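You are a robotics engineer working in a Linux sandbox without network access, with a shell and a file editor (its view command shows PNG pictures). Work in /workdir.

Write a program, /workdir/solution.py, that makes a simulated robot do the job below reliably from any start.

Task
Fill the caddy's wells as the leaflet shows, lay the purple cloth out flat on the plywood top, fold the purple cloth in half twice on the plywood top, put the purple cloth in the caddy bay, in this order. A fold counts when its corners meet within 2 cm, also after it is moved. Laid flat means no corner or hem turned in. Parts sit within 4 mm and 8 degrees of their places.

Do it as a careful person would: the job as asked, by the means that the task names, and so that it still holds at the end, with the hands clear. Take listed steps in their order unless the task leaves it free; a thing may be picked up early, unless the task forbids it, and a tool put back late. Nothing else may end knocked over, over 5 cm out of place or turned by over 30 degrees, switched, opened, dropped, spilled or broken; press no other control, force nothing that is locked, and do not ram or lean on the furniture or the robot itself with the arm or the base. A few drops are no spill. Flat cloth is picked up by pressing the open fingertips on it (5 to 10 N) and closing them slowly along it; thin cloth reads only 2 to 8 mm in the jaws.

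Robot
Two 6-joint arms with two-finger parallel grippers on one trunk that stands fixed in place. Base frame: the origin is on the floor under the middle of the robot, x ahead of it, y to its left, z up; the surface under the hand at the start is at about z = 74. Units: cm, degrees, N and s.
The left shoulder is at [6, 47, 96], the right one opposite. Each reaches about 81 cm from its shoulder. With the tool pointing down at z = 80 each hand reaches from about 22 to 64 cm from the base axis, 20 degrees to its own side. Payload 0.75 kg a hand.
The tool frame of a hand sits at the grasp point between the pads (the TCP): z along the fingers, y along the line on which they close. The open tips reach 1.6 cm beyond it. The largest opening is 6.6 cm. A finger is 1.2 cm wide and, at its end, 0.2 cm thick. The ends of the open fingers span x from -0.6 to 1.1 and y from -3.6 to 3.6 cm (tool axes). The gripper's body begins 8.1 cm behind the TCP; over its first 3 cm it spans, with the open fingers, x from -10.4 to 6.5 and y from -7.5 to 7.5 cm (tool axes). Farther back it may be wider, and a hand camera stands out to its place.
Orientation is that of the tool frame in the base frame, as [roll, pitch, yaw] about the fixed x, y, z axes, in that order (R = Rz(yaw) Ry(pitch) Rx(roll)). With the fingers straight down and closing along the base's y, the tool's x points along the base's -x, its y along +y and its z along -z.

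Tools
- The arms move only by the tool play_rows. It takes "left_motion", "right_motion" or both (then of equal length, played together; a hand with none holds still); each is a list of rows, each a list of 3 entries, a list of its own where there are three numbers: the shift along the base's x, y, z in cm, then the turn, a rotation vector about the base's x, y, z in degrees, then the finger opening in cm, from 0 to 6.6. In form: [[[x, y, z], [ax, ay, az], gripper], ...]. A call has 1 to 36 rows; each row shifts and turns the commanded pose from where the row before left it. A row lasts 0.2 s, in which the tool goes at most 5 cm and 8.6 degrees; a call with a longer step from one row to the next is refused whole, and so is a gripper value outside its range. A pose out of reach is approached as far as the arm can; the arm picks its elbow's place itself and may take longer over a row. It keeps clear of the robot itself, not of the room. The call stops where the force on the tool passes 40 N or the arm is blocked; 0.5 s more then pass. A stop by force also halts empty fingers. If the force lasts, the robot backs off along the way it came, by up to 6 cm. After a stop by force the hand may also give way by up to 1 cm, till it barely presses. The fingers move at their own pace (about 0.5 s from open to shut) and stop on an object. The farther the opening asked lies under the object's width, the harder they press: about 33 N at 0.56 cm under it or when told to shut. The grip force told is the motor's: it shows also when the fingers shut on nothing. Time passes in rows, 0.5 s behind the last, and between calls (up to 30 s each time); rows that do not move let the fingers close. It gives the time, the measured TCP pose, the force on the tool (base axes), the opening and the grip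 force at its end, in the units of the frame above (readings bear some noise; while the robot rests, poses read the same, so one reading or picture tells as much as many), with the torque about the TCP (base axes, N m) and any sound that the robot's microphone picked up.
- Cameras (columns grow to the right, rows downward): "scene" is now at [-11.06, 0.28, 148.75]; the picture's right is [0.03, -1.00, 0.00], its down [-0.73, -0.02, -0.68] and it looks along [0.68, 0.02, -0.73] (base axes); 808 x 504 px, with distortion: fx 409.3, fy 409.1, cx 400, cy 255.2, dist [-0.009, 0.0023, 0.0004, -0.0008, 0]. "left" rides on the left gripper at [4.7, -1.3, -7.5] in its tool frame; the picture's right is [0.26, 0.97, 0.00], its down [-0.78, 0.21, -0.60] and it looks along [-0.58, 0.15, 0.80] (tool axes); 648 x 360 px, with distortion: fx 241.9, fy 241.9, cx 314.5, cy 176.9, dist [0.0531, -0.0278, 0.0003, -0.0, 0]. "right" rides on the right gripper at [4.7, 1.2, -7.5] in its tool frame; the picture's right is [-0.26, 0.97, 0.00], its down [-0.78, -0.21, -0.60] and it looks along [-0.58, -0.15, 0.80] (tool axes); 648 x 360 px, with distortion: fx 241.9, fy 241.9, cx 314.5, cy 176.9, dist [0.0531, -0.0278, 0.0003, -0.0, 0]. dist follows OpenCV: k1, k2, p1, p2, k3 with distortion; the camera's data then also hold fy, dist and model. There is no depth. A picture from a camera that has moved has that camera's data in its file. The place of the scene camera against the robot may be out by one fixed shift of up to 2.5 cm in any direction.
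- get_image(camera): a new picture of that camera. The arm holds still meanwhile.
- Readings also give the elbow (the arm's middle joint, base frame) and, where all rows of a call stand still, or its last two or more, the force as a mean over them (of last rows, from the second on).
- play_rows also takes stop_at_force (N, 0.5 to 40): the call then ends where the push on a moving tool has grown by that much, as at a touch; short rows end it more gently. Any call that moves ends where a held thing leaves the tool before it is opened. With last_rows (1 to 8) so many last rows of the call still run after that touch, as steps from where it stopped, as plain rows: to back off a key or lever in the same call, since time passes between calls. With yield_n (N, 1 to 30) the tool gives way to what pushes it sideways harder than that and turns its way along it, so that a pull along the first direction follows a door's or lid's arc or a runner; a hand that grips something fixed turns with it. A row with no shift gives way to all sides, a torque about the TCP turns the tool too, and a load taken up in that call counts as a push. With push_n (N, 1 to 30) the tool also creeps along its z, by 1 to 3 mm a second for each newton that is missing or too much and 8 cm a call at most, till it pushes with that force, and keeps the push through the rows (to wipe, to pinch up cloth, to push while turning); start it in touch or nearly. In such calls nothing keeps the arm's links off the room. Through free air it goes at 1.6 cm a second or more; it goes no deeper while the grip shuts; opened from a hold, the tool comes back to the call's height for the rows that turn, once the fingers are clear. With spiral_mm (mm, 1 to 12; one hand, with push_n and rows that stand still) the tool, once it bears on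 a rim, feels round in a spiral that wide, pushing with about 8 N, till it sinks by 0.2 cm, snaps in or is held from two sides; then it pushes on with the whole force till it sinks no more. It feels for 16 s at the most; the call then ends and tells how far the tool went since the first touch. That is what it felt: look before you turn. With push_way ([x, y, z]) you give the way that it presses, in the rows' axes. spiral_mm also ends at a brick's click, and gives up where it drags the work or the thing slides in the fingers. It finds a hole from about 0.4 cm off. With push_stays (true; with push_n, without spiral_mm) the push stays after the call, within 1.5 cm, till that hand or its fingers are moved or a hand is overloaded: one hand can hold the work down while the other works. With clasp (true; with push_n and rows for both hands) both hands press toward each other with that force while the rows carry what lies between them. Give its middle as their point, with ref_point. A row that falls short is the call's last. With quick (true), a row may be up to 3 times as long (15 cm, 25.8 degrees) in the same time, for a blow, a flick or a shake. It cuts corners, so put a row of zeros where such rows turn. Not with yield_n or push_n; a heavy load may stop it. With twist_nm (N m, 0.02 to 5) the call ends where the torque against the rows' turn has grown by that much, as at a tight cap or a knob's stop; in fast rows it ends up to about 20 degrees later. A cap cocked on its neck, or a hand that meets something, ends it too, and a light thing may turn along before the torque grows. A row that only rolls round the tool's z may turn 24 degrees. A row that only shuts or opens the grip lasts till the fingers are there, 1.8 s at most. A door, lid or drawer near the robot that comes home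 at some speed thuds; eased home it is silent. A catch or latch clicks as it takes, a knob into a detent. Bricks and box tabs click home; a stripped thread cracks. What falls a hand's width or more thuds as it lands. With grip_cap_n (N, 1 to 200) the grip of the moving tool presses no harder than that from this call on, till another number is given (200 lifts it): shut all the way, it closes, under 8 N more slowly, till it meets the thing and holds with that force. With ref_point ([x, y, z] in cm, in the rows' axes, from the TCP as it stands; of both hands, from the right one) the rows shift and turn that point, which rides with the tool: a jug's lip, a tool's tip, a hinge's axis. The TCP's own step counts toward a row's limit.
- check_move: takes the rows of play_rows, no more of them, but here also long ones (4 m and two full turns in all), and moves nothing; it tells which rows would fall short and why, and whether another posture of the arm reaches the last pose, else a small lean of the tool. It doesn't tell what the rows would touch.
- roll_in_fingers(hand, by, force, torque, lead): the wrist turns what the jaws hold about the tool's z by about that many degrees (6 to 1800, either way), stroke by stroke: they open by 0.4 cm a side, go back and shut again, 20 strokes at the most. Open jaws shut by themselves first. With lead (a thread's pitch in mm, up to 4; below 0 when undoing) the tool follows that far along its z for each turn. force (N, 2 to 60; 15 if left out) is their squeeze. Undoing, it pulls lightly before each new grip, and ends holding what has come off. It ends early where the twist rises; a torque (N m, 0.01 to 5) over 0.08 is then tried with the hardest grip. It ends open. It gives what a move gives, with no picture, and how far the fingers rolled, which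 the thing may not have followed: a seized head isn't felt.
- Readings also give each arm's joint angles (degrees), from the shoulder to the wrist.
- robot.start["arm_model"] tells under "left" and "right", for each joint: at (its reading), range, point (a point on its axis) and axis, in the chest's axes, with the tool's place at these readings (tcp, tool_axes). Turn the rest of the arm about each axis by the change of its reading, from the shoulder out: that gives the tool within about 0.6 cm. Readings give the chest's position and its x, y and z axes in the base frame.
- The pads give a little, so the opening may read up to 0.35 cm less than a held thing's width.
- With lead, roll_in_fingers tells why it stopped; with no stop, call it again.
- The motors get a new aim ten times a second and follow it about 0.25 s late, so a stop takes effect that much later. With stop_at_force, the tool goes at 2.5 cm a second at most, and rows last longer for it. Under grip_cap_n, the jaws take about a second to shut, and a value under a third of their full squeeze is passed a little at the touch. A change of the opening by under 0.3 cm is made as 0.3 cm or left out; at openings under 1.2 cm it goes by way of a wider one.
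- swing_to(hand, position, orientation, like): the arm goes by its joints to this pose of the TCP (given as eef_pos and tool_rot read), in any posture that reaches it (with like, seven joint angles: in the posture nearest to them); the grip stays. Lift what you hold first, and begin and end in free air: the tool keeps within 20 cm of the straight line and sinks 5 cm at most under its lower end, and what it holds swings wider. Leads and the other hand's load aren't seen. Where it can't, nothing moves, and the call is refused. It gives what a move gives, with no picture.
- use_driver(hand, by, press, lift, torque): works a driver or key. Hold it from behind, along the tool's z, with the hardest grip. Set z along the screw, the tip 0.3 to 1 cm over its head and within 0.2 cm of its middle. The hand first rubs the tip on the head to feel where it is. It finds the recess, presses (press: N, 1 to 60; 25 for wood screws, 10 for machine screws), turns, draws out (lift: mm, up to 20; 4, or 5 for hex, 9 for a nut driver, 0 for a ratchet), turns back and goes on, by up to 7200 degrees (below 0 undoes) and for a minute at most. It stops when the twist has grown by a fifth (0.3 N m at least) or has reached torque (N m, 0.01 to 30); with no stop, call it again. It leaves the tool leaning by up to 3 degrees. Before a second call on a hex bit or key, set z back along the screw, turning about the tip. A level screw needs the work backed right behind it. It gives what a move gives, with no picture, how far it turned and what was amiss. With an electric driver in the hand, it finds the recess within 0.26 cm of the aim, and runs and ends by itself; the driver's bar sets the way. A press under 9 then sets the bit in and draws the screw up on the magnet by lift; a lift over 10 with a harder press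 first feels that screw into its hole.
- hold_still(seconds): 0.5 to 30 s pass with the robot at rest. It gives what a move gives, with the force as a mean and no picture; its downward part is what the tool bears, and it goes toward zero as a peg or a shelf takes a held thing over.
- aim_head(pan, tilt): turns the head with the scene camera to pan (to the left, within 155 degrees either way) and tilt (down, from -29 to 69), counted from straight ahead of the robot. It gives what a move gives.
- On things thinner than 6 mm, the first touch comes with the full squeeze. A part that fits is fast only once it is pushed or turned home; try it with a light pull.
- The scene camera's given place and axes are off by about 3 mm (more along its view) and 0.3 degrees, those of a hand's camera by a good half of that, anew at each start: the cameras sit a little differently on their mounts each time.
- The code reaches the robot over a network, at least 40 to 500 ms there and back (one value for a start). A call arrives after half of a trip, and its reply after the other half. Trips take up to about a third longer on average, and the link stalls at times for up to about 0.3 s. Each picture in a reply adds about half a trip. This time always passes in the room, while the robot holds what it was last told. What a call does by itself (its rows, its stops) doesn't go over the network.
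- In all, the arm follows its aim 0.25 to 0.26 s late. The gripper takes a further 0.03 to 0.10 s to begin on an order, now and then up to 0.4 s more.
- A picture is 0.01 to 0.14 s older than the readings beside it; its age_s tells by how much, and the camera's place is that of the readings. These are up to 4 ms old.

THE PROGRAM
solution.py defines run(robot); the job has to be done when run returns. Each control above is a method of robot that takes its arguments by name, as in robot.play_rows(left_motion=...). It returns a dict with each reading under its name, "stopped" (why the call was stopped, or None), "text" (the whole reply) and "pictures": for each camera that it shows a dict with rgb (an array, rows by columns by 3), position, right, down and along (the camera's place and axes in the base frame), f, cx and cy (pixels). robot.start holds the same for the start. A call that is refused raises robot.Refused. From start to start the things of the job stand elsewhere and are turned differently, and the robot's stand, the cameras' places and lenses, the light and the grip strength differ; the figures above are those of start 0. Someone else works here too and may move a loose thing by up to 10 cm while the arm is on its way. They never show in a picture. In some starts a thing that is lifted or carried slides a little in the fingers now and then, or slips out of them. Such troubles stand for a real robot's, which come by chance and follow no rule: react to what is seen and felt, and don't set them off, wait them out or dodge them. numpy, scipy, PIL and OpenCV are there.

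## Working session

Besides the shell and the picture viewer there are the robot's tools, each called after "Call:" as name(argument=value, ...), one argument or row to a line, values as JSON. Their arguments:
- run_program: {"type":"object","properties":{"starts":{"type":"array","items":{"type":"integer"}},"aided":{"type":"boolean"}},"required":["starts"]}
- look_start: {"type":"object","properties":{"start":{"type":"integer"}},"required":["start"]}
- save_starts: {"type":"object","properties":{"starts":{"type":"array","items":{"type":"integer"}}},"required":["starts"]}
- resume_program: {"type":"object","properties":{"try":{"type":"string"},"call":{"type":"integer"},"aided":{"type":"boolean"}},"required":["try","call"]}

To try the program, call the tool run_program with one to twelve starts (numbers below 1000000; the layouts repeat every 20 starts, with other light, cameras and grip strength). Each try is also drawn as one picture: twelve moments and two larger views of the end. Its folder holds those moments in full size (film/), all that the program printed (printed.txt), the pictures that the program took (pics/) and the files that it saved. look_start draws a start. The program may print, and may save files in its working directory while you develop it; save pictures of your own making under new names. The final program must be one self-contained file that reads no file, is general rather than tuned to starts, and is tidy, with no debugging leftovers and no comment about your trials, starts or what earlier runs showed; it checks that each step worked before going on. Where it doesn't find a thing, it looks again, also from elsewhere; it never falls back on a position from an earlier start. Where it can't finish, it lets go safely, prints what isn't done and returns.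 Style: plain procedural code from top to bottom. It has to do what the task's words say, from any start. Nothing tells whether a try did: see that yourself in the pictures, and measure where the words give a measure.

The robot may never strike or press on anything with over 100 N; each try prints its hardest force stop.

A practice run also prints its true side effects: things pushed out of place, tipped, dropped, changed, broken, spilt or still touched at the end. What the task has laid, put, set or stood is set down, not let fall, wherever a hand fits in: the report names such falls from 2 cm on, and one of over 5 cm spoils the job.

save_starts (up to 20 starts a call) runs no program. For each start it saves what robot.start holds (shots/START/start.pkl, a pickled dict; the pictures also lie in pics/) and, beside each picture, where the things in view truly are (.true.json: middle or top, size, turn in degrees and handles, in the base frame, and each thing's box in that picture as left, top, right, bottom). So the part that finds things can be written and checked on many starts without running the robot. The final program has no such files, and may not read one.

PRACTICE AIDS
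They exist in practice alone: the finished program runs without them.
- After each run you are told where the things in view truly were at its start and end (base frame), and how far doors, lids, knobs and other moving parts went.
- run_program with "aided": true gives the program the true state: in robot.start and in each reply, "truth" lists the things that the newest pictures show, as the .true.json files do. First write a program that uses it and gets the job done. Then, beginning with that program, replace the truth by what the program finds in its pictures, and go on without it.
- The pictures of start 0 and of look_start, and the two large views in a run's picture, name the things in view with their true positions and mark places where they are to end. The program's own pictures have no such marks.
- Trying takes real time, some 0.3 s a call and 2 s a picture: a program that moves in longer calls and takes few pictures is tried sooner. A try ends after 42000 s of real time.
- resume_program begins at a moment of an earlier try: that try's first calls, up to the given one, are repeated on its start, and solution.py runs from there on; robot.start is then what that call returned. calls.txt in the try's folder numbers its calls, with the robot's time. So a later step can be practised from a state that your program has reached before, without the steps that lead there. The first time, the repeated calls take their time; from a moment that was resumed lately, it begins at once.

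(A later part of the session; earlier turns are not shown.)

View /workdir/tmp/a.png

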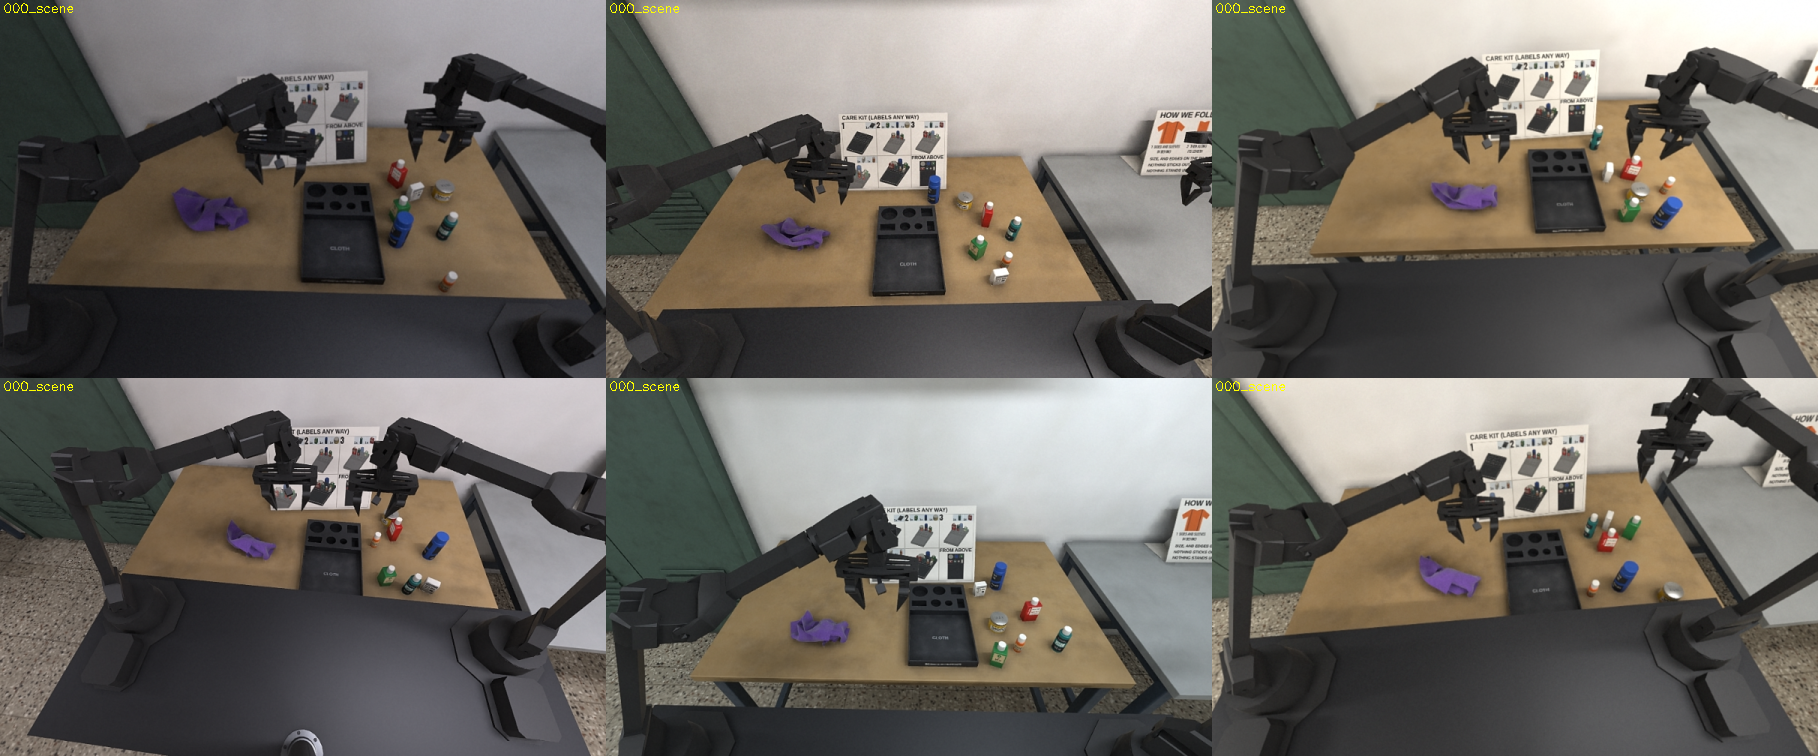

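```bash
cd /workdir; cp -r src tmp/src_v6; cat src/base.py src/motion.py
```

```text
import functools
import math

import cv2
import numpy as np
from scipy import ndimage
from scipy.optimize import least_squares
from scipy.spatial.transform import Rotation

# ---------------------------------------------------------------- geometry

TOOL_DOWN = np.diag([-1.0, 1.0, -1.0])
MIRROR = np.diag([1.0, -1.0, 1.0])
UP = np.array([0.0, 0.0, 1.0])


def rot_x(deg):
    c, s = math.cos(math.radians(deg)), math.sin(math.radians(deg))
    return np.array([[1, 0, 0], [0, c, -s], [0, s, c]])


def rot_y(deg):
    c, s = math.cos(math.radians(deg)), math.sin(math.radians(deg))
    return np.array([[c, 0, s], [0, 1, 0], [-s, 0, c]])


def rot_z(deg):
    c, s = math.cos(math.radians(deg)), math.sin(math.radians(deg))
    return np.array([[c, -s, 0], [s, c, 0], [0, 0, 1]])


def rot_vec(deg):
    """Rotation matrix of a rotation vector given in degrees."""
    return cv2.Rodrigues(np.radians(np.asarray(deg, float)))[0]


def vec_rot(matrix):
    """Rotation vector, in degrees, of a rotation matrix."""
    return Rotation.from_matrix(matrix).as_rotvec(degrees=True)


def tool_rot(azimuth, tilt=0.0):
    """Tool orientation: fingers down, leaning by tilt toward azimuth, closing across it."""
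    return rot_z(azimuth) @ rot_y(-tilt) @ TOOL_DOWN


def wrap(deg, period=360.0):
    return (deg + period / 2) % period - period / 2


def heading(vector):
    return math.degrees(math.atan2(vector[1], vector[0]))


def direction(deg):
    return np.array([math.cos(math.radians(deg)), math.sin(math.radians(deg))])


def unit(vector):
    vector = np.asarray(vector, float)
    return vector / max(np.linalg.norm(vector), 1e-9)


def at_height(xy, z):
    return np.array([xy[0], xy[1], z], float)


def turned(points, deg):
    return np.asarray(points, float) @ rot_z(deg)[:2, :2].T


def box_corners(middle, yaw, size):
    return middle + turned(np.array([[1, 1], [-1, 1], [-1, -1], [1, -1]]) * np.asarray(size) / 2, yaw)


def lattice(*ranges):
    """All combinations of the given coordinates, one point to a row."""
    return np.stack(np.meshgrid(*ranges, indexing="ij"), -1).reshape(-1, len(ranges)).astype(float)


def box_distance(points, low, high):
    """Signed distance from points to the box between two corners."""
    gaps = np.maximum(np.subtract(low, points), np.subtract(points, high))
    return np.linalg.norm(np.maximum(gaps, 0), axis=-1) + np.minimum(gaps.max(-1), 0)


# -------------------------------------------------------------- kinematics

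SHOULDER = {"left": np.array([6.0, 47.0, 96.0]), "right": np.array([6.0, -47.0, 96.0])}
UPPER_ARM, FOREARM, HAND_LENGTH, ELBOW_OFFSET = 30.594, 30.0, 20.0, 11.31
JOINT_LOW = np.array([-100.0, -70.0, 33.0, -115.0, 14.0, -168.0])
JOINT_HIGH = np.array([100.0, 66.0, 165.0, 115.0, 120.0, 168.0])
TOOL_IN_WRIST = np.array([[0.0, 0.0, 1.0], [0.0, 1.0, 0.0], [-1.0, 0.0, 0.0]])


def arm_points(hand, q):
    """Elbow, wrist, TCP and tool orientation for the six joint angles."""
    waist = rot_z(q[0])
    elbow = waist @ rot_y(q[1] + ELBOW_OFFSET)[:, 2] * UPPER_ARM
    forearm = waist @ rot_y(q[1] + q[2] - 90)
    wrist = elbow + forearm[:, 0] * FOREARM
    rot = forearm @ rot_x(q[3]) @ rot_y(q[4]) @ rot_x(q[5]) @ TOOL_IN_WRIST
    points = np.array([elbow, wrist, wrist + rot[:, 2] * HAND_LENGTH])
    if hand == "left":
        points, rot = points @ MIRROR, MIRROR @ rot @ MIRROR
    return points + SHOULDER[hand], rot


def forward(hand, q):
    points, rot = arm_points(hand, q)
    return points[2], rot


def inverse(hand, pos, rot):
    """Joint angles of the elbow-up, wrist-bent-down posture; out of reach, the arm comes out straight."""
    wrist = pos - rot[:, 2] * HAND_LENGTH - SHOULDER[hand]
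    if hand == "left":
        wrist, rot = MIRROR @ wrist, MIRROR @ rot @ MIRROR
    reach = math.sqrt(wrist @ wrist)
    waist = heading(wrist)
    rise = math.degrees(math.asin(wrist[2] / reach))
    reach = min(max(reach, 2.0), UPPER_ARM + FOREARM - 1e-6)
    at_shoulder = math.degrees(math.acos((UPPER_ARM ** 2 + reach ** 2 - FOREARM ** 2) / (2 * UPPER_ARM * reach)))
    at_wrist = math.degrees(math.acos((FOREARM ** 2 + reach ** 2 - UPPER_ARM ** 2) / (2 * FOREARM * reach)))
    shoulder = 90 - rise - at_shoulder - ELBOW_OFFSET
    dip = at_wrist - rise
    m = (rot_z(waist) @ rot_y(dip)).T @ rot @ TOOL_IN_WRIST.T
    return np.array([waist, shoulder, dip + 90 - shoulder,
                     math.degrees(math.atan2(m[1, 0], -m[2, 0])),
                     math.degrees(math.acos(min(1.0, max(-1.0, m[0, 0])))),
                     math.degrees(math.atan2(m[0, 1], m[0, 2]))])


def reading(reply, hand):
    """TCP position and orientation as the motors read them."""
    rot = Rotation.from_euler("xyz", reply[hand + "_tool_rot"], degrees=True).as_matrix()
    return np.array(reply[hand + "_eef_pos"], float), rot


def joint_margin(q):
    """Degrees left to the nearest bound of the joints' comfortable range."""
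    return float(min(np.min(q - JOINT_LOW), np.min(JOINT_HIGH - q)))


# An arm's errors: six joint zeros, shift and lean of its foot, three link lengths, shift and turn of its camera.
ERROR_SPREAD = np.array([0.9, 0.5, 0.5, 2.5, 2.5, 2.5, 1.5, 1.5, 0.5, 0.35, 0.35,
                         0.15, 0.15, 0.12, 0.1, 0.1, 0.1, 0.15, 0.15, 0.15])


def true_pose(hand, errors, q):
    """Where the tool truly is when the motors read the joint angles q."""
    (elbow, wrist, tcp), rot = arm_points(hand, q + errors[:6])
    foot = SHOULDER[hand]
    tcp = tcp + errors[11] * (elbow - foot) / UPPER_ARM + errors[12] * (wrist - elbow) / FOREARM + errors[13] * rot[:, 2]
    lean = rot_x(errors[9]) @ rot_y(errors[10])
    return foot + lean @ (tcp - foot) + errors[6:9], lean @ rot


def joints_for(hand, errors, pos, rot):
    """The joint readings at which the tool truly has this pose."""
    lean = rot_x(errors[9]) @ rot_y(errors[10])
    rot = lean.T @ rot
    pos = SHOULDER[hand] + lean.T @ (pos - errors[6:9] - SHOULDER[hand]) - errors[13] * rot[:, 2]
    (elbow, wrist, _), _ = arm_points(hand, inverse(hand, pos, rot))
    pos = pos - errors[11] * (elbow - SHOULDER[hand]) / UPPER_ARM - errors[12] * (wrist - elbow) / FOREARM
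    return inverse(hand, pos, rot) - errors[:6]


def true_camera(hand, errors, q, mount):
    """True place and axes of the hand's camera."""
    pos, rot = true_pose(hand, errors, q)
    return pos + rot @ (mount[0] + errors[14:17]), mount[1] @ (rot @ rot_vec(errors[17:20])).T


def fit_errors(hand, errors, mount, sightings):
    """The arm's errors that best explain where its camera was found to be."""
    def misses(values):
        parts = [values / ERROR_SPREAD]
        for q, pos, axes, weight in sightings:
            cam_pos, cam_axes = true_camera(hand, values, q, mount)
            turn = np.degrees(cv2.Rodrigues(cam_axes.T @ axes)[0].ravel())
            parts.append(weight @ np.r_[cam_pos - pos, turn])
        return np.concatenate(parts)

    for _ in range(3):
        now = misses(errors)
        slopes = np.stack([(misses(errors + 1e-4 * e) - now) / 1e-4 for e in np.eye(len(errors))], 1)
        errors = errors - np.linalg.lstsq(slopes, now, rcond=None)[0]
    return errors, np.linalg.norm(misses(errors)[len(errors):].reshape(-1, 6), axis=1)


# ------------------------------------------------------------------ moving

HANDS = ("left", "right")
PARK = {"left": np.array([28.0, 58.0, 106.0]), "right": np.array([28.0, -62.0, 106.0])}
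FULL_OPEN, LONGEST_REACH = 6.6, 59.6
TIP = np.array([0.65, 0.0, 1.55])


def take_readings(job, reply):
    for hand in HANDS:
        pos, rot = reading(reply, hand)
        job[hand].update(read=(pos, rot), q=inverse(hand, pos, rot), opening=reply[hand + "_opening"],
                         force=np.array(reply[hand + "_contact_force"], float))
    job["time"] = reply["t"]


def new_job(robot):
    job = {"robot": robot, "table": 74.0, "light": {}, "loose": {}, "seated": set(), "leaflet": None}
    for hand in HANDS:
        pos, rot = reading(robot.start, hand)
        cam = camera_of(robot.start["pictures"][hand])
        job[hand] = {"grip": FULL_OPEN, "errors": np.zeros(len(ERROR_SPREAD)), "sightings": [],
                     "mount": (rot.T @ (cam["pos"] - pos), cam["axes"] @ rot)}
    take_readings(job, robot.start)
    for hand in HANDS:
        forget_command(job, hand)
    return job


def tool_pose(job, hand):
    return true_pose(hand, job[hand]["errors"], job[hand]["q"])


def aimed_pose(job, hand):
    return true_pose(hand, job[hand]["errors"], inverse(hand, *job[hand]["aim"]))


def joints_at(job, hand, pos, rot):
    return joints_for(hand, job[hand]["errors"], np.asarray(pos, float), rot)


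def joint_lead(q, slack):
    """How far beyond q the joints must be told to go, against their load and their friction; slack is the way each last turned."""
    dip, roll, bend = np.radians([q[1] + q[2] - 90, q[3], q[4]])
    on_elbow = 1.2 * np.cos(dip) + 0.23 * (np.cos(dip) * np.cos(bend) - np.sin(dip) * np.sin(bend) * np.cos(roll))
    on_shoulder = 0.68 * math.sin(math.radians(q[1] + ELBOW_OFFSET)) + on_elbow / 3
    return slack * [0.12, 0.12 + 0.72 * abs(on_shoulder), 0.32, 0.1, 0.15, 0.15] - [0, 1.3 * on_shoulder, 0.39 * on_elbow, 0, 0, 0]


def forget_command(job, hand):
    """Take the arm to be told to stay where it is, as it is after a stop."""
    arm, slack = job[hand], np.array([0.0, 1, 1, 0, 0, 0])
    arm.update(aim=arm["read"], slack=slack, lead=joint_lead(arm["q"], slack))


def led_rows(arm, hand, rows, moving):
    """The rows to send so that the arm follows the given ones, each with the arm's state after it.

    A move gets one more row in front, which takes up the joints' friction."""
    aims = [arm["aim"]]
    for shift, turn, _ in rows:
        aims.append((aims[-1][0] + shift, rot_vec(turn) @ aims[-1][1]))
    joints = np.array([inverse(hand, *aim) for aim in aims])
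    steps = [(k + 1, joints[k + 1] - joints[k], row[2]) for k, row in enumerate(rows)]
    slack, lead = arm["slack"], arm["lead"]
    command = forward(hand, joints[0] + lead)
    sent = []
    for k, turning, grip in [(0, *steps[0][1:])] * moving + steps:
        slack = np.clip(slack + turning / 0.05, -1, 1)
        lacking = (joint_lead(joints[k], slack) - lead) * moving
        for share in (1.0, 0.6, 0.3, 0.0):
            pos, rot = forward(hand, joints[k] + lead + share * lacking)
            shift, turn = pos - command[0], vec_rot(rot @ command[1].T)
            excess = max(np.linalg.norm(shift) / 4.97, np.linalg.norm(turn) / 8.55, 1.0)
            if excess == 1.0:
                break
        lead, command = lead + share * lacking, (pos, rot)
        sent.append(([(shift / excess).round(4).tolist(), (turn / excess).round(4).tolist(), float(grip)],
                     {"aim": aims[k], "slack": slack, "lead": lead, "grip": grip}))
    return sent


def play_together(job, motions, **options):
    """Play rows on one or both hands and keep track of where they are aimed. Gives why it stopped early, or None."""
    moving = any(np.any(shift) or np.any(turn) for rows in motions.values() for shift, turn, _ in rows)
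    sent = {hand: led_rows(job[hand], hand, rows, moving) for hand, rows in motions.items()}
    for first in range(0, len(next(iter(sent.values()))), 36):
        chunks = {hand: steps[first:first + 36] for hand, steps in sent.items()}
        reply = job["robot"].play_rows(**options, **{hand + "_motion": [row for row, _ in steps] for hand, steps in chunks.items()})
        take_readings(job, reply)
        job["text"] = reply["text"]  # DEV
        stopped = reply["stopped"] or ("out of reach" if "out of reach" in reply["text"] else None)
        for hand, steps in chunks.items():
            arm = job[hand]
            arm.update(steps[-1][1])
            if "push_n" in options:
                arm["aim"] = (at_height(arm["aim"][0], arm["read"][0][2]), arm["aim"][1])
            if stopped or np.linalg.norm(arm["aim"][0] - arm["read"][0]) > 6.0:
                if not stopped: note("ASTRAY", hand, arm["aim"][0], arm["read"][0])  # DEV
                forget_command(job, hand)
        if stopped:
            note("STOPPED", list(motions), stopped[:90], [(tool_pose(job, h)[0].round(1), job[h]["force"]) for h in motions])
            return stopped
    return None


def play(job, hand, rows, **options):
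    return play_together(job, {hand: rows}, **options)


def still_rows(grip, count):
    return [(np.zeros(3), np.zeros(3), grip)] * count


def leg_poses(hand, start_q, goal_q, count):
    """Poses along a straight line of the TCP, the tool turning as the joints would, kept within the arm's reach."""
    start, goal = forward(hand, start_q)[0], forward(hand, goal_q)[0]
    poses = []
    for share in np.arange(1, count + 1) / count:
        rot = forward(hand, start_q + (goal_q - start_q) * share)[1]
        pos = start + (goal - start) * share
        wrist = pos - rot[:, 2] * HAND_LENGTH - SHOULDER[hand]
        poses.append((pos - unit(wrist) * max(0.0, np.linalg.norm(wrist) - LONGEST_REACH), rot))
    return poses


def leg_rows(hand, aim, goal_q, count, grip):
    poses = [aim] + leg_poses(hand, inverse(hand, *aim), goal_q, count)
    return [(b[0] - a[0], vec_rot(b[1] @ a[1].T), grip) for a, b in zip(poses, poses[1:])], poses[-1]


def move_together(job, paths, grips=None, step=4.0, turn=7.5, rest=0, **options):
    """Take one or both tools through lists of true poses, leg by leg, with at most step cm and turn degrees a row."""
    grips = {hand: job[hand]["grip"] for hand in paths} | (grips or {})
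    aims = {hand: job[hand]["aim"] for hand in paths}
    motions = {hand: [] for hand in paths}
    for goals in zip(*paths.values()):
        joints = {hand: joints_at(job, hand, *goal) for hand, goal in zip(paths, goals)}
        count = 1
        while True:
            legs = {hand: leg_rows(hand, aims[hand], joints[hand], count, grips[hand]) for hand in paths}
            excess = max(max(np.linalg.norm(shift) / step, np.linalg.norm(swing) / turn)
                         for rows, _ in legs.values() for shift, swing, _ in rows)
            if excess <= 1.0 or count > 200:
                break
            count = max(count + 1, int(count * excess))
        for hand, (rows, aim) in legs.items():
            motions[hand] += rows
            aims[hand] = aim
    return play_together(job, {hand: rows + still_rows(grips[hand], rest) for hand, rows in motions.items()}, **options)


def move(job, hand, poses, grip=None, **options):
    return move_together(job, {hand: poses}, None if grip is None else {hand: grip}, **options)


def set_grip(job, hand, grip, rows=2, **options):
    return play(job, hand, still_rows(grip, rows), **options)


def resync(job, hands, gain=1.0):
    """Count further moves from where the resting hands have got to, which takes out their lag."""
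    for hand in hands:
        (pos, rot), (read_pos, read_rot) = job[hand]["aim"], job[hand]["read"]
        job[hand]["aim"] = (pos + gain * (read_pos - pos), rot_vec(gain * vec_rot(read_rot @ rot.T)) @ rot)


def arrive(job, poses, tolerance, tries=3, **options):
    """Bring the hands to these poses, correcting until they are within tolerance of them in the level."""
    for _ in range(tries):
        stopped = move_together(job, {hand: [pose] for hand, pose in poses.items()}, rest=2, **options)
        miss = max(np.linalg.norm((tool_pose(job, hand)[0] - pose[0])[:2]) for hand, pose in poses.items())
        note("arrive", [(tool_pose(job, hand)[0] - pose[0]).round(2).tolist() for hand, pose in poses.items()])
        resync(job, poses, 0.8)
        if miss < tolerance or stopped:
            break
    return miss


def raised(pose, height):
    return pose[0] + height * UP, pose[1]


def backed(pose, distance):
    return pose[0] - distance * pose[1][:, 2], pose[1]


def run_up(job, hand, pose, onward):
    """A pose short of this one, from which every joint arrives turning the way that it will go on."""
    q = joints_at(job, hand, *pose)
    way = joints_at(job, hand, *onward) - q
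    return true_pose(hand, job[hand]["errors"], q - np.where(way > -0.05, 1, -1) * np.maximum(np.abs(way), 0.4))


def withdraw(job, hand, poses, step=2.5):
    """Take the hand out into free air, and make sure that it has got there."""
    move(job, hand, poses, step=step, rest=2)
    short = np.linalg.norm(aimed_pose(job, hand)[0] - tool_pose(job, hand)[0])
    note("withdrawn", tool_pose(job, hand)[0] - aimed_pose(job, hand)[0])
    resync(job, [hand])
    if short > 0.6:
        move(job, hand, poses[-1:], rest=1)


def joint_path(job, hand, start, goal):
    """Poses from start to goal along which every joint turns evenly."""
    first, last = joints_at(job, hand, *start), joints_at(job, hand, *goal)
    probes = [forward(hand, first + (last - first) * share) for share in np.linspace(0, 1, 9)]
    count = max(max(np.linalg.norm(b[0] - a[0]) / 4.2, np.linalg.norm(vec_rot(b[1] @ a[1].T)) / 7.6)
                for a, b in zip(probes, probes[1:])) * 8
    shares = np.linspace(0, 1, int(count) + 2)[1:]
    return [true_pose(hand, job[hand]["errors"], first + (last - first) * share) for share in shares]


def path_clearance(job, poses, points, without=None):
    placed = np.array([pos + points @ rot.T for pos, rot in poses])
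    return np.minimum(clearance(job, placed, without), ground_clearance(job, placed)).min(1)


def path_margin(job, poses, points, without):
    """By how much a path keeps its distance from things: 2 cm, or less near its ends if they lie nearer."""
    poses = poses[:1] + [pose for a, b in zip(poses, poses[1:]) for pose in (((a[0] + b[0]) / 2, a[1]), b)]
    room = path_clearance(job, poses, points, without)
    places = np.array([pos for pos, _ in poses])
    wanted = [room[end] + 0.15 * np.linalg.norm(places - places[end], axis=1) for end in (0, -1)]
    return np.min(room + 0.15 - np.minimum(np.minimum(*wanted), 2.0))


def cross_to(job, hand, goal, grip=None, load=None, rest=0):
    """Take the hand to goal through free air, round or over what is in the way; load is a held part and its pose."""
    points = hand_points(job[hand]["opening"] if load else FULL_OPEN)
    if load:
        points = np.vstack([points] + [load[1] + piece_corners(piece) @ load[2].T for piece in PARTS[load[0]]])
    start = aimed_pose(job, hand)
    halfway = true_pose(hand, job[hand]["errors"], (joints_at(job, hand, *start) + joints_at(job, hand, *goal)) / 2)
    best = (-np.inf,)
    for back, up, ends in ((0, 0, 0), (0, 2, 0), (0, 3, 2), (5, 3, 0), (4, 8, 4), (10, 4, 0), (10, 10, 7), (16, 8, 3)):
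        middle = (np.maximum(halfway[0] + [-back, 0, up], [24, -np.inf, 0]), halfway[1])
        stops = [start] + [raised(start, ends)] * (ends > 0) + [middle] * (up > 0) + [raised(goal, ends)] * (ends > 0) + [goal]
        poses = [pose for a, b in zip(stops, stops[1:]) for pose in joint_path(job, hand, a, b)]
        margin = path_margin(job, [start] + poses, points, load and load[0]) - 0.01 * (back + up + ends)
        best = max(best, (margin, poses), key=lambda choice: choice[0])
        if margin > -0.05:
            break
    if up: note("cross", hand, back, up, best[0])  # DEV
    return move(job, hand, best[1], grip, step=4.8, turn=8.3, rest=rest)


def park(job, hand):
    pose = aimed_pose(job, hand)
    if pose[0][2] < job["table"] + 12:
        move(job, hand, [backed(pose, 3), raised(backed(pose, 6), job["table"] + 8 - pose[0][2])])
    cross_to(job, hand, (PARK[hand], tool_rot(0)))


def hand_look(job, hand):
    """A new picture from the hand's camera, placed by what is known of the arm's errors."""
    arm = job[hand]
    cam = camera_of(job["robot"].get_image(camera=hand)["pictures"][hand])
    rot = cam["axes"].T @ arm["mount"][1]
    pos = cam["pos"] - rot @ arm["mount"][0]
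    arm.update(read=(pos, rot), q=inverse(hand, pos, rot))
    cam.update(hidden=finger_mask(cam, pos, rot, arm["opening"]), q=arm["q"], hand=hand, light=job["light"].get(hand))
    return placed_camera(job, cam)


def placed_camera(job, cam):
    arm = job[cam["hand"]]
    pos, axes = true_camera(cam["hand"], arm["errors"], cam["q"], arm["mount"])
    return dict(cam, pos=pos, axes=axes)


def scene_look(job):
    cam = camera_of(job["robot"].get_image(camera="scene")["pictures"]["scene"])
    return dict(moved(cam, job["scene_error"]), light=job["light"].get("scene"))


def viewing_pose(job, hand, target, distance, rot):
    """The tool pose at which the hand's camera sees target clear of the fingers."""
    eye = job[hand]["mount"][0]
    return np.asarray(target, float) - rot @ (unit([-0.3, -0.08 * eye[1], 0.95]) * distance + eye), rot
```

```bash
cd /workdir; cat src/room.py src/clothsee.py src/touch.py
```

```text
# ------------------------------------------- the top and what stands on it

LEAFLET_HEIGHT, LEAFLET_LEAN = 26.0, 23.0
PLATFORM = ((-40.0, -80.0, 0.0), (20.0, 80.0, 83.0))


def beside_caddy(job):
    """Points of the top that lie to both sides of the caddy."""
    local = lattice(np.arange(-8, 17), np.r_[-28:-12, 13:29], [0])
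    return job["caddy"]["pos"] + local @ rot_z(job["caddy"]["yaw"]).T


def largest_patch(mask):
    count, labels, stats, _ = cv2.connectedComponentsWithStats(mask.astype(np.uint8))
    return labels == 1 + np.argmax(stats[1:, cv2.CC_STAT_AREA]) if count > 1 else labels > 0


def caddy_mask(job, cam):
    mask = np.zeros(cam["rgb"].shape[:2], np.uint8)
    corners = lattice([-1, 1], [-1, 1], [0, 1]) * [*CADDY_HALF, CADDY_HEIGHT]
    blot(mask, cam, job["caddy"]["pos"] + corners @ rot_z(job["caddy"]["yaw"]).T, 2)
    return mask > 0


def find_top(job, cam):
    """The corners of the visible top, anticlockwise, and the two ends of the leaflet's foot."""
    cell, first = 0.5, np.array([10.0, -90.0])
    classes = colour_classes(cam)
    classes[caddy_mask(job, cam)] = UNSEEN
    pixels = top_view(cam, classes, (first[0], 120), (first[1], 100), job["table"], cell)[2]
    classes = cv2.remap(classes, pixels, None, cv2.INTER_NEAREST, borderValue=UNSEEN)
    wood = cv2.morphologyEx((classes == WOOD).astype(np.uint8), cv2.MORPH_OPEN, np.ones((9, 9)))
    count, labels, stats, _ = cv2.connectedComponentsWithStats(wood)
    areas = stats[:, cv2.CC_STAT_AREA] * (np.arange(count) > 0)
    if areas.max() * cell ** 2 < 1000:
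        return False
    hull = cv2.approxPolyDP(cv2.convexHull(np.argwhere((areas > 0.15 * areas.max())[labels]).astype(np.int32)), 2.0, True)[:, 0]
    job["top"] = first + cell * hull
    covered = cv2.fillConvexPoly(np.zeros_like(wood), hull[:, ::-1], 1) & (1 - wood) & ~np.isin(classes, (UNSEEN, PURPLE))
    sheet = largest_patch(cv2.morphologyEx(covered, cv2.MORPH_OPEN, np.ones((5, 23))))
    columns = np.flatnonzero(sheet.any(0))
    rows = np.argmax(sheet[:, columns], 0)
    clear = (classes[rows - 2, columns] == WOOD) & np.isin(classes[rows + 2, columns], (GREY, PALE))
    job["leaflet"] = None
    if sheet.sum() * cell ** 2 > 200 and clear.sum() > 12:
        far = int(np.percentile(np.argwhere(sheet)[:, 0], 85))
        sides = [at_height(first + cell * np.array([far, column]), job["table"]) for column in np.flatnonzero(sheet[far])[[0, -1]]]
        job["leaflet"] = leaflet_foot(cam, first + cell * np.c_[rows, columns][clear], sides)
    return True


def leaflet_foot(cam, points, sides):
    """The ends of the leaflet's foot, from points on it and from where its two sides cover the top."""
    agreeing = [np.abs(turned(points - point, -yaw)[:, 0]) < 0.6 for point in points[::2] for yaw in range(-40, 41, 2)]
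    points = points[max(agreeing, key=np.sum)]
    middle = at_height(points.mean(0), sides[0][2])
    along = unit([np.polyfit(points[:, 1], points[:, 0], 1)[0], 1, 0])
    normal = np.cross(along, UP) - UP * math.tan(math.radians(LEAFLET_LEAN))
    hits = [cam["pos"] + (side - cam["pos"]) * (normal @ (middle - cam["pos"])) / (normal @ (side - cam["pos"])) for side in sides]
    return np.array([middle + along * (along @ (hit - middle)) for hit in hits])[:, :2]


def inside_top(job, points):
    """How far inside the top's edges the points lie."""
    sides = np.roll(job["top"], -1, 0) - job["top"]
    inward = turned(sides / np.linalg.norm(sides, axis=1, keepdims=True), 90)
    return np.min(points[..., :2] @ inward.T - np.sum(inward * job["top"], 1), axis=-1)


def near_edge(job):
    """The x of the top's near edge. The picture adds its front face to it, or hides it; but it lies before the caddy."""
    return min(job["top"][:, 0].min() + 2.5, job["caddy"]["pos"][0] - CADDY_HALF[0] - 3.5)


def leaflet_distance(job, points):
    """Distance to the leaflet, which leans back from its foot."""
    if job["leaflet"] is None:
        return np.full(points.shape[:-1], np.inf)
    right, left = job["leaflet"]
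    local = (points - at_height(right, job["table"])) @ rot_z(heading(left - right) - 90)
    local[..., 0] -= np.clip(local[..., 2], 0, LEAFLET_HEIGHT) * math.tan(math.radians(LEAFLET_LEAN))
    return box_distance(local, (0, -0.5, -5), (22, np.linalg.norm(left - right) + 0.5, LEAFLET_HEIGHT))


def caddy_local(job, points):
    return (points - job["caddy"]["pos"]) @ rot_z(job["caddy"]["yaw"])


def bay_distance(local):
    return box_distance(local, (WALL - CADDY_HALF[0], WALL - CADDY_HALF[1], BAY_FLOOR), (BAY_END, CADDY_HALF[1] - WALL, 50))


def caddy_distance(job, points):
    local = caddy_local(job, points)
    return np.maximum(box_distance(local, (-CADDY_HALF[0], -CADDY_HALF[1], -5), (*CADDY_HALF, CADDY_HEIGHT)),
                      -bay_distance(local))


def well_pose(job, name):
    return caddy_point(job["caddy"], *WELLS[name][0], BAY_FLOOR), rot_z(job["caddy"]["yaw"])


def part_poses(job, without=None):
    """Where each part that is known stands or lies."""
    poses = job["loose"] | {name: well_pose(job, name) for name in job["seated"]}
    return {name: pose for name, pose in poses.items() if name != without}


def part_distance(name, pos, rot, points):
    local = (points - pos) @ rot
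    return np.min([piece_distance(piece, local) for piece in PARTS[name]], 0)


def clearance(job, points, without=None):
    """The distance from each point to the nearest thing, the top and the caddy left out."""
    points = np.asarray(points, np.float32)
    least = np.minimum(leaflet_distance(job, points) - 0.7, box_distance(points, *PLATFORM) - 0.5)
    for name, (pos, rot) in part_poses(job, without).items():
        middle = pos + rot[:, 2] * PARTS[name][-1][2] / 2
        near = np.sum((points - middle.astype(np.float32)) ** 2, -1) < 10.0 ** 2
        least[near] = np.minimum(least[near], part_distance(name, pos, rot, points[near]))
    return np.minimum(least, 4.0)


def ground_clearance(job, points):
    return np.minimum(points[..., 2] - job["table"], caddy_distance(job, points))


# A finger at several depths along the tool's z: the span of its x, and its thickness.
FINGER_SECTIONS = [(1.6, 0.1, 1.1, 0.25), (0.6, -0.3, 1.3, 0.55), (-0.5, -0.6, 1.5, 0.9), (-1.7, -0.6, 1.8, 1.3),
                   (-3.0, -0.6, 2.1, 1.75), (-4.5, -0.6, 2.7, 2.3), (-6.3, -1.2, 2.9, 2.7)]
BODY_POINTS = np.vstack([
    lattice([-3, 0, 3], np.linspace(-7.5, 7.5, 9), [-8.1]), lattice([-3, 3], [-7.5, -4, 4, 7.5], [-11]),
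    lattice([-3.5, 3.5], [-3.5, 0, 3.5], [-15, -20]),
    *[lattice([x], [-2.6, 0, 2.6], [z]) for x, z in ((3.7, -7.6), (5.6, -6.4), (6.6, -8.3), (6.0, -10.5))],
    *[lattice([x], [-2.8, 0, 2.8], [z]) for x, z in ((-5.5, -9), (-8, -8.5), (-10.4, -9.3), (-13, -11), (-16, -12.5), (-16, -15))]])


@functools.lru_cache(maxsize=64)
def hand_points(opening):
    """Points on the hand's surface, in the tool's axes."""
    finger = np.vstack([lattice(np.linspace(low, high, 3), [opening / 2, opening / 2 + thickness], [z])
                        for z, low, high, thickness in FINGER_SECTIONS])
    return np.vstack([finger, finger * [1, -1, 1], BODY_POINTS])


# -------------------------------------------------------- seeing the cloth

CLOTH_SIDE = 30.0


def neutral_of(cam):
    """The camera's colour cast, read from the grey things in the picture."""
    values = tints(cam, 0)[::3, ::3].reshape(-1, 2)
    neutral = np.zeros(2)
    for width in (0.2, 0.12, 0.08):
        near = values[np.linalg.norm(values - neutral, axis=1) < width]
        if len(near) > 100:
            neutral = np.median(near, 0)
    return neutral.astype(np.float32)


def purple_mask(cam):
    """The pixels of the largest purple thing in the picture."""
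    red, blue = np.moveaxis(tints(cam, neutral_of(cam)), 2, 0)
    loose = cv2.morphologyEx(((blue > 0.08) & (red > 0.03)).astype(np.uint8), cv2.MORPH_OPEN, np.ones((2, 2), np.uint8))
    loose = np.roll(loose, (-1, -1), (0, 1)) | loose
    loose &= ((blue > 0.08) & (red > 0.03))
    count, labels = cv2.connectedComponents(cv2.morphologyEx(loose, cv2.MORPH_CLOSE, np.ones((3, 3), np.uint8)))
    sure = np.bincount(labels[(blue > 0.3) & (red > 0.14) & (red < blue + 0.15)], minlength=count)
    sure[0] = 0
    return ndimage.binary_fill_holes((sure > max(40, 0.15 * sure.max()))[labels]).astype(np.uint8)


def outline_of(cam, z):
    """The cloth's outline on the level plane z: points 0.25 cm apart, anticlockwise; None if it isn't in view."""
    smooth = cv2.GaussianBlur(cv2.resize(purple_mask(cam) * 255, None, fx=3, fy=3, interpolation=cv2.INTER_LINEAR), (0, 0), 1.2)
    contours, _ = cv2.findContours((smooth > 110).astype(np.uint8), cv2.RETR_EXTERNAL, cv2.CHAIN_APPROX_NONE)
    if not contours:
        return None
    points = on_plane(cam, (max(contours, key=cv2.contourArea)[:, 0] - 1) / 3, z)[:, :2]
    if cv2.contourArea(points.astype(np.float32), True) < 0:
        points = points[::-1]
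    points = ndimage.gaussian_filter1d(points, 1.5, axis=0, mode="wrap")
    along = np.r_[0, np.cumsum(np.linalg.norm(np.roll(points, -1, 0) - points, axis=1))]
    steps = np.arange(0, along[-1], 0.25)
    return np.stack([np.interp(steps, along[:-1], points[:, k], period=along[-1]) for k in (0, 1)], 1)


def area_of(outline):
    return cv2.contourArea(outline.astype(np.float32))


def middle_of(outline):
    moments = cv2.moments(outline.astype(np.float32))
    return np.array([moments["m10"], moments["m01"]]) / max(moments["m00"], 1e-6)


def tips_of(outline, arm=3.5, bluntest=142):
    """The outline's outward corners: place, opening angle and the direction into the cloth."""
    span = int(arm / 0.25)
    ahead, behind = np.roll(outline, -span, 0) - outline, np.roll(outline, span, 0) - outline
    angle = np.degrees(np.arctan2(ahead[:, 0] * behind[:, 1] - ahead[:, 1] * behind[:, 0], np.sum(ahead * behind, 1))) % 360
    found = np.flatnonzero((angle == ndimage.minimum_filter1d(angle, span + 1, mode="wrap")) & (angle < bluntest))
    return [{"xy": outline[k], "angle": float(angle[k]), "inward": heading(ahead[k]) + angle[k] / 2, "index": int(k)}
            for k in found]


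def squares_for(outline, seen):
    """Where the cloth would lie with its flaps opened, as middles and yaws: the likeliest first, then those nearly as likely."""
    tangent = np.roll(outline, -4, 0) - np.roll(outline, 4, 0)
    tangent /= np.maximum(np.linalg.norm(tangent, axis=1, keepdims=True), 1e-6)
    half, found = CLOTH_SIDE / 2, []
    for yaw in np.arange(-45, 45, 1.0):
        points, along = turned(outline, -yaw), np.abs(turned(tangent, -yaw))
        choices = []
        for values, slant in zip(points.T, along.T):
            shifts = np.array([values.min() + half, values.max() - half])[:, None] + np.outer([1, -1], np.arange(-0.2, 1.5, 0.1))
            beyond = np.abs(values - shifts[..., None]) - half
            on_hems = 0.25 * np.sum(np.exp(-(beyond / 0.7) ** 2) * (slant < 0.3) * seen - np.clip(beyond - 0.8, 0, 3), -1)
            choices.append([(merits.max(), tried[np.argmax(merits)]) for merits, tried in zip(on_hems, shifts)])
        found += [(a + b, yaw, x, y) for a, x in choices[0] for b, y in choices[1]]
    found.sort(reverse=True)
    return [(turned([x, y], yaw), yaw) for score, yaw, x, y in found
            if score > found[0][0] - 5 and not 0 < abs(wrap(yaw - found[0][1], 90)) < 5]


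def normals_of(outline, span=12):
    ahead = np.roll(outline, -span, 0) - np.roll(outline, span, 0)
    return turned(ahead / np.maximum(np.linalg.norm(ahead, axis=1, keepdims=True), 1e-6), -90)


def lacks_of(outline, middle, yaw):
    """How far each point of the outline has to move outward to get to this square's hems."""
    points, normals = turned(outline - middle, -yaw), turned(normals_of(outline), -yaw)
    return np.maximum(np.min((CLOTH_SIDE / 2 - np.sign(normals) * points) / np.maximum(np.abs(normals), 1e-3), 1), 0)


def depths_in(outline, points):
    contour = outline.astype(np.float32)
    return np.array([cv2.pointPolygonTest(contour, (float(x), float(y)), True) for x, y in points])


def look_at_cloth(job):
    """The cloth's outline as the head sees it with the hands out of the way; None if it isn't found."""
    rot = tool_rot(np.clip(heading(-aimed_pose(job, "left")[1][:, 0]), -60, 60))
    cross_to(job, "left", (PARK["left"] + [4, 0, -2], rot), rest=2)
    resync(job, ["left"])
    cam = scene_look(job)
    return outline_of(cam, job["table"] + 0.2)


def close_outline(job, hand, target, distance, rot):
    """The cloth's outline in the hand's camera, which looks at target, and which of its points are true edges."""
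    poses = [viewing_pose(job, hand, at_height(target, job["table"]), distance, tool_rot(heading(-rot[:, 0]), tilt))
             for tilt in sorted(range(-30, 41, 5), key=abs)]
    cross_to(job, hand, max(poses, key=lambda pose: min(joint_margin(joints_at(job, hand, *pose)), 2)), FULL_OPEN, rest=2)
    resync(job, [hand])
    return outline_in_hand(job, hand)


def outline_in_hand(job, hand):
    cam = hand_look(job, hand)
    outline = outline_of(cam, job["table"] + 0.2)
    if outline is None:
        return np.zeros((0, 2)), np.zeros(0, bool)
    cam["hidden"] = cv2.dilate(cam["hidden"], np.ones((7, 7), np.uint8))
    seen = visible(cam, project(cam, np.c_[outline, np.full(len(outline), job["table"] + 0.2)]))
    return outline, ndimage.minimum_filter1d(seen, 5, mode="wrap")


# ------------------------------------------------------ touching the cloth

THINNEST_HOLD, NEAREST_X, PINCH_OPENING = 0.08, 27.0, 6.0
DOWNWARD = [0, 0, -1]


def fingertips(job, hand):
    pos, rot = tool_pose(job, hand)
    return pos + rot @ TIP


def holds_cloth(job, hands):
    return all(job[hand]["opening"] > THINNEST_HOLD for hand in hands)


def tip_pose(job, xy, height, rot):
    """The pose with the fingertips' lower edge at this height over the top."""
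    return at_height(xy, job["table"] + height + 0.5 * abs(rot[2, 0])) - rot @ TIP, rot


def reaching_pose(job, hand, xy, height, rot):
    """The same, with the tool leaning to or from the shoulder as far as the arm's reach demands."""
    axis = np.cross(at_height(unit(xy - SHOULDER[hand][:2]), 0), UP)
    best = (-np.inf,)
    for lean in sorted(range(-30, 88, 3), key=abs):
        pose = tip_pose(job, xy, height, rot_vec(axis * lean) @ rot)
        best = max(best, (joint_margin(joints_at(job, hand, *pose)), pose), key=lambda choice: choice[0])
        if best[0] > 1:
            break
    return best[1]


def awkwardness(job, hand, pose, opening):
    """Grows as a pose on the top gets near the joints' bounds, or the hand near anything but the cloth."""
    q = joints_at(job, hand, *pose)
    if joint_margin(q) < -2:
        return 200 - joint_margin(q)
    points = pose[0] + hand_points(opening) @ pose[1].T
    room = min(clearance(job, points).min(), caddy_distance(job, points).min(),
               points[-len(BODY_POINTS):, 2].min() - job["table"] - 1)
    return (0.03 * abs(q[5]) + 15 * max(0, 0.5 - joint_margin(q)) + 60 * max(0, 0.8 - room)
            + 4 * max(0, PLATFORM[1][0] - points[:, 0].min()))


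def pinch_rot(job, hand, xy, azimuth, swings=(0,)):
    """The cost and the orientation of the best pinch at xy; it raises a ridge along azimuth, or one of the swings from it."""
    best = (np.inf,)
    for cost, swing, tilt in sorted((0.6 * abs(wrap(swing, 180)) + 0.5 * abs(tilt), swing, tilt)
                                    for swing in swings for tilt in range(-32, 41, 4)):
        if cost < best[0]:
            rot = tool_rot(azimuth + swing, tilt)
            best = min(best, (cost + awkwardness(job, hand, tip_pose(job, xy, 0, rot), FULL_OPEN), rot), key=lambda choice: choice[0])
    return best


def touch_down(job, poses, opening, tolerance):
    """Lower the open fingertips to just over these poses, again and again until they are true along their line of closing."""
    move_together(job, {hand: [raised(backed(pose, 2), 3)] for hand, pose in poses.items()}, dict.fromkeys(poses, opening), rest=1)
    aims = dict(poses)
    for _ in range(4):
        move_together(job, {hand: [raised(pose, 2), raised(pose, 0.6)] for hand, pose in aims.items()}, step=1.5, rest=2)
        misses = {hand: tool_pose(job, hand)[0] - pose[0] for hand, pose in poses.items()}
        note("touch", [miss.round(2).tolist() for miss in misses.values()])
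        if all(abs(misses[hand] @ pose[1][:, 1]) < tolerance and np.linalg.norm(misses[hand][:2]) < 4 * tolerance for hand, pose in poses.items()):
            break
        aims = {hand: (pos - 0.8 * misses[hand] * [1, 1, 0], rot) for hand, (pos, rot) in aims.items()}


def gather(job, hands, force, shut=0.0, drift=np.zeros(3)):
    """Press the open fingertips on the cloth and close them slowly along it, drifting meanwhile. Gives whether they hold it."""
    opening = job[hands[0]]["grip"]
    grips = np.linspace(opening, shut, 2 + int(opening - shut))[1:]
    rows = (still_rows(opening, 2 + force // 4) + [(drift / len(grips), np.zeros(3), grip) for grip in grips] + still_rows(shut, 1))
    play_together(job, dict.fromkeys(hands, rows), push_n=force, push_way=DOWNWARD, grip_cap_n=200)
    if any(job[hand]["opening"] > shut + 1.5 for hand in hands):
        play_together(job, dict.fromkeys(hands, still_rows(shut, 2)))
    note("gathered", [(fingertips(job, h).round(2).tolist(), job[h]["opening"], job[h]["force"].tolist()) for h in hands])
    return holds_cloth(job, hands)


def raise_ridge(job, poses):
    """Buckle the cloth between the fingers and leave it so: the next pinch there gathers it evenly from both sides."""
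    touch_down(job, poses, PINCH_OPENING, 0.3)
    gather(job, list(poses), job["v"]["force0"], job["v"]["shut0"])
    move_together(job, {hand: [raised(pose, 2), raised(backed(pose, 2), 4)] for hand, pose in poses.items()}, step=2)


def carry(job, paths, **options):
    """Move hands that hold the cloth, going on where only a part of it has slid out. Gives whether they still hold it."""
    for _ in range(4):
        if not move_together(job, paths, **options) or not holds_cloth(job, paths):
            break
        hand = next(iter(paths))
        places = np.array([pos for pos, _ in paths[hand]])
        far = np.linalg.norm(places - tool_pose(job, hand)[0], axis=1)
        near = int(np.argmin(far))
        passed = near + 1 < len(far) and far[near + 1] < np.linalg.norm(places[near + 1] - places[near])
        paths = {hand: path[near + passed:] for hand, path in paths.items()}
    note("carried", [(fingertips(job, h).round(1).tolist(), job[h]["opening"]) for h in paths])
    return holds_cloth(job, paths)


def let_go(job, hands, way, opening):
    """Open the fingers a little and draw them off the cloth, upward and along way."""
    play_together(job, {hand: still_rows(opening, 2) for hand in hands})
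    poses = {hand: aimed_pose(job, hand) for hand in hands}
    paths = {hand: [reaching_pose(job, hand, (pos + rot @ TIP)[:2] + way * far, (pos + rot @ TIP)[2] - job["table"] + high, rot)
                    for far, high in ((0.5, 2.2), (1.5, 5), (1.5, 10))] for hand, (pos, rot) in poses.items()}
    if move_together(job, paths, step=2.5):
        move_together(job, {hand: path[-1:] for hand, path in paths.items()}, step=2.5)


def slide(job, start, end):
    """Press the left hand's shut fingers on the cloth at start and draw it along the top to end."""
    places = np.linspace(start, end, 4)
    paths = [[reaching_pose(job, "left", xy, 0.1, tool_rot(azimuth)) for xy in places] for azimuth in range(-120, 121, 30)]
    path = min(paths, key=lambda poses: sum(awkwardness(job, "left", pose, 0) for pose in poses))
    cross_to(job, "left", reaching_pose(job, "left", start, 7, path[0][1]), 0)
    move(job, "left", [raised(path[0], 2.5), path[0]], step=2.5)
    move(job, "left", [path[0]] * 2 + path, step=2.8, rest=1, push_n=6, push_way=DOWNWARD)
    note("slid", fingertips(job, "left") - at_height(end, job["table"]))
    pos, rot = aimed_pose(job, "left")
    move(job, "left", [reaching_pose(job, "left", (pos + rot @ TIP)[:2], height, rot) for height in (3, 9)])
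```

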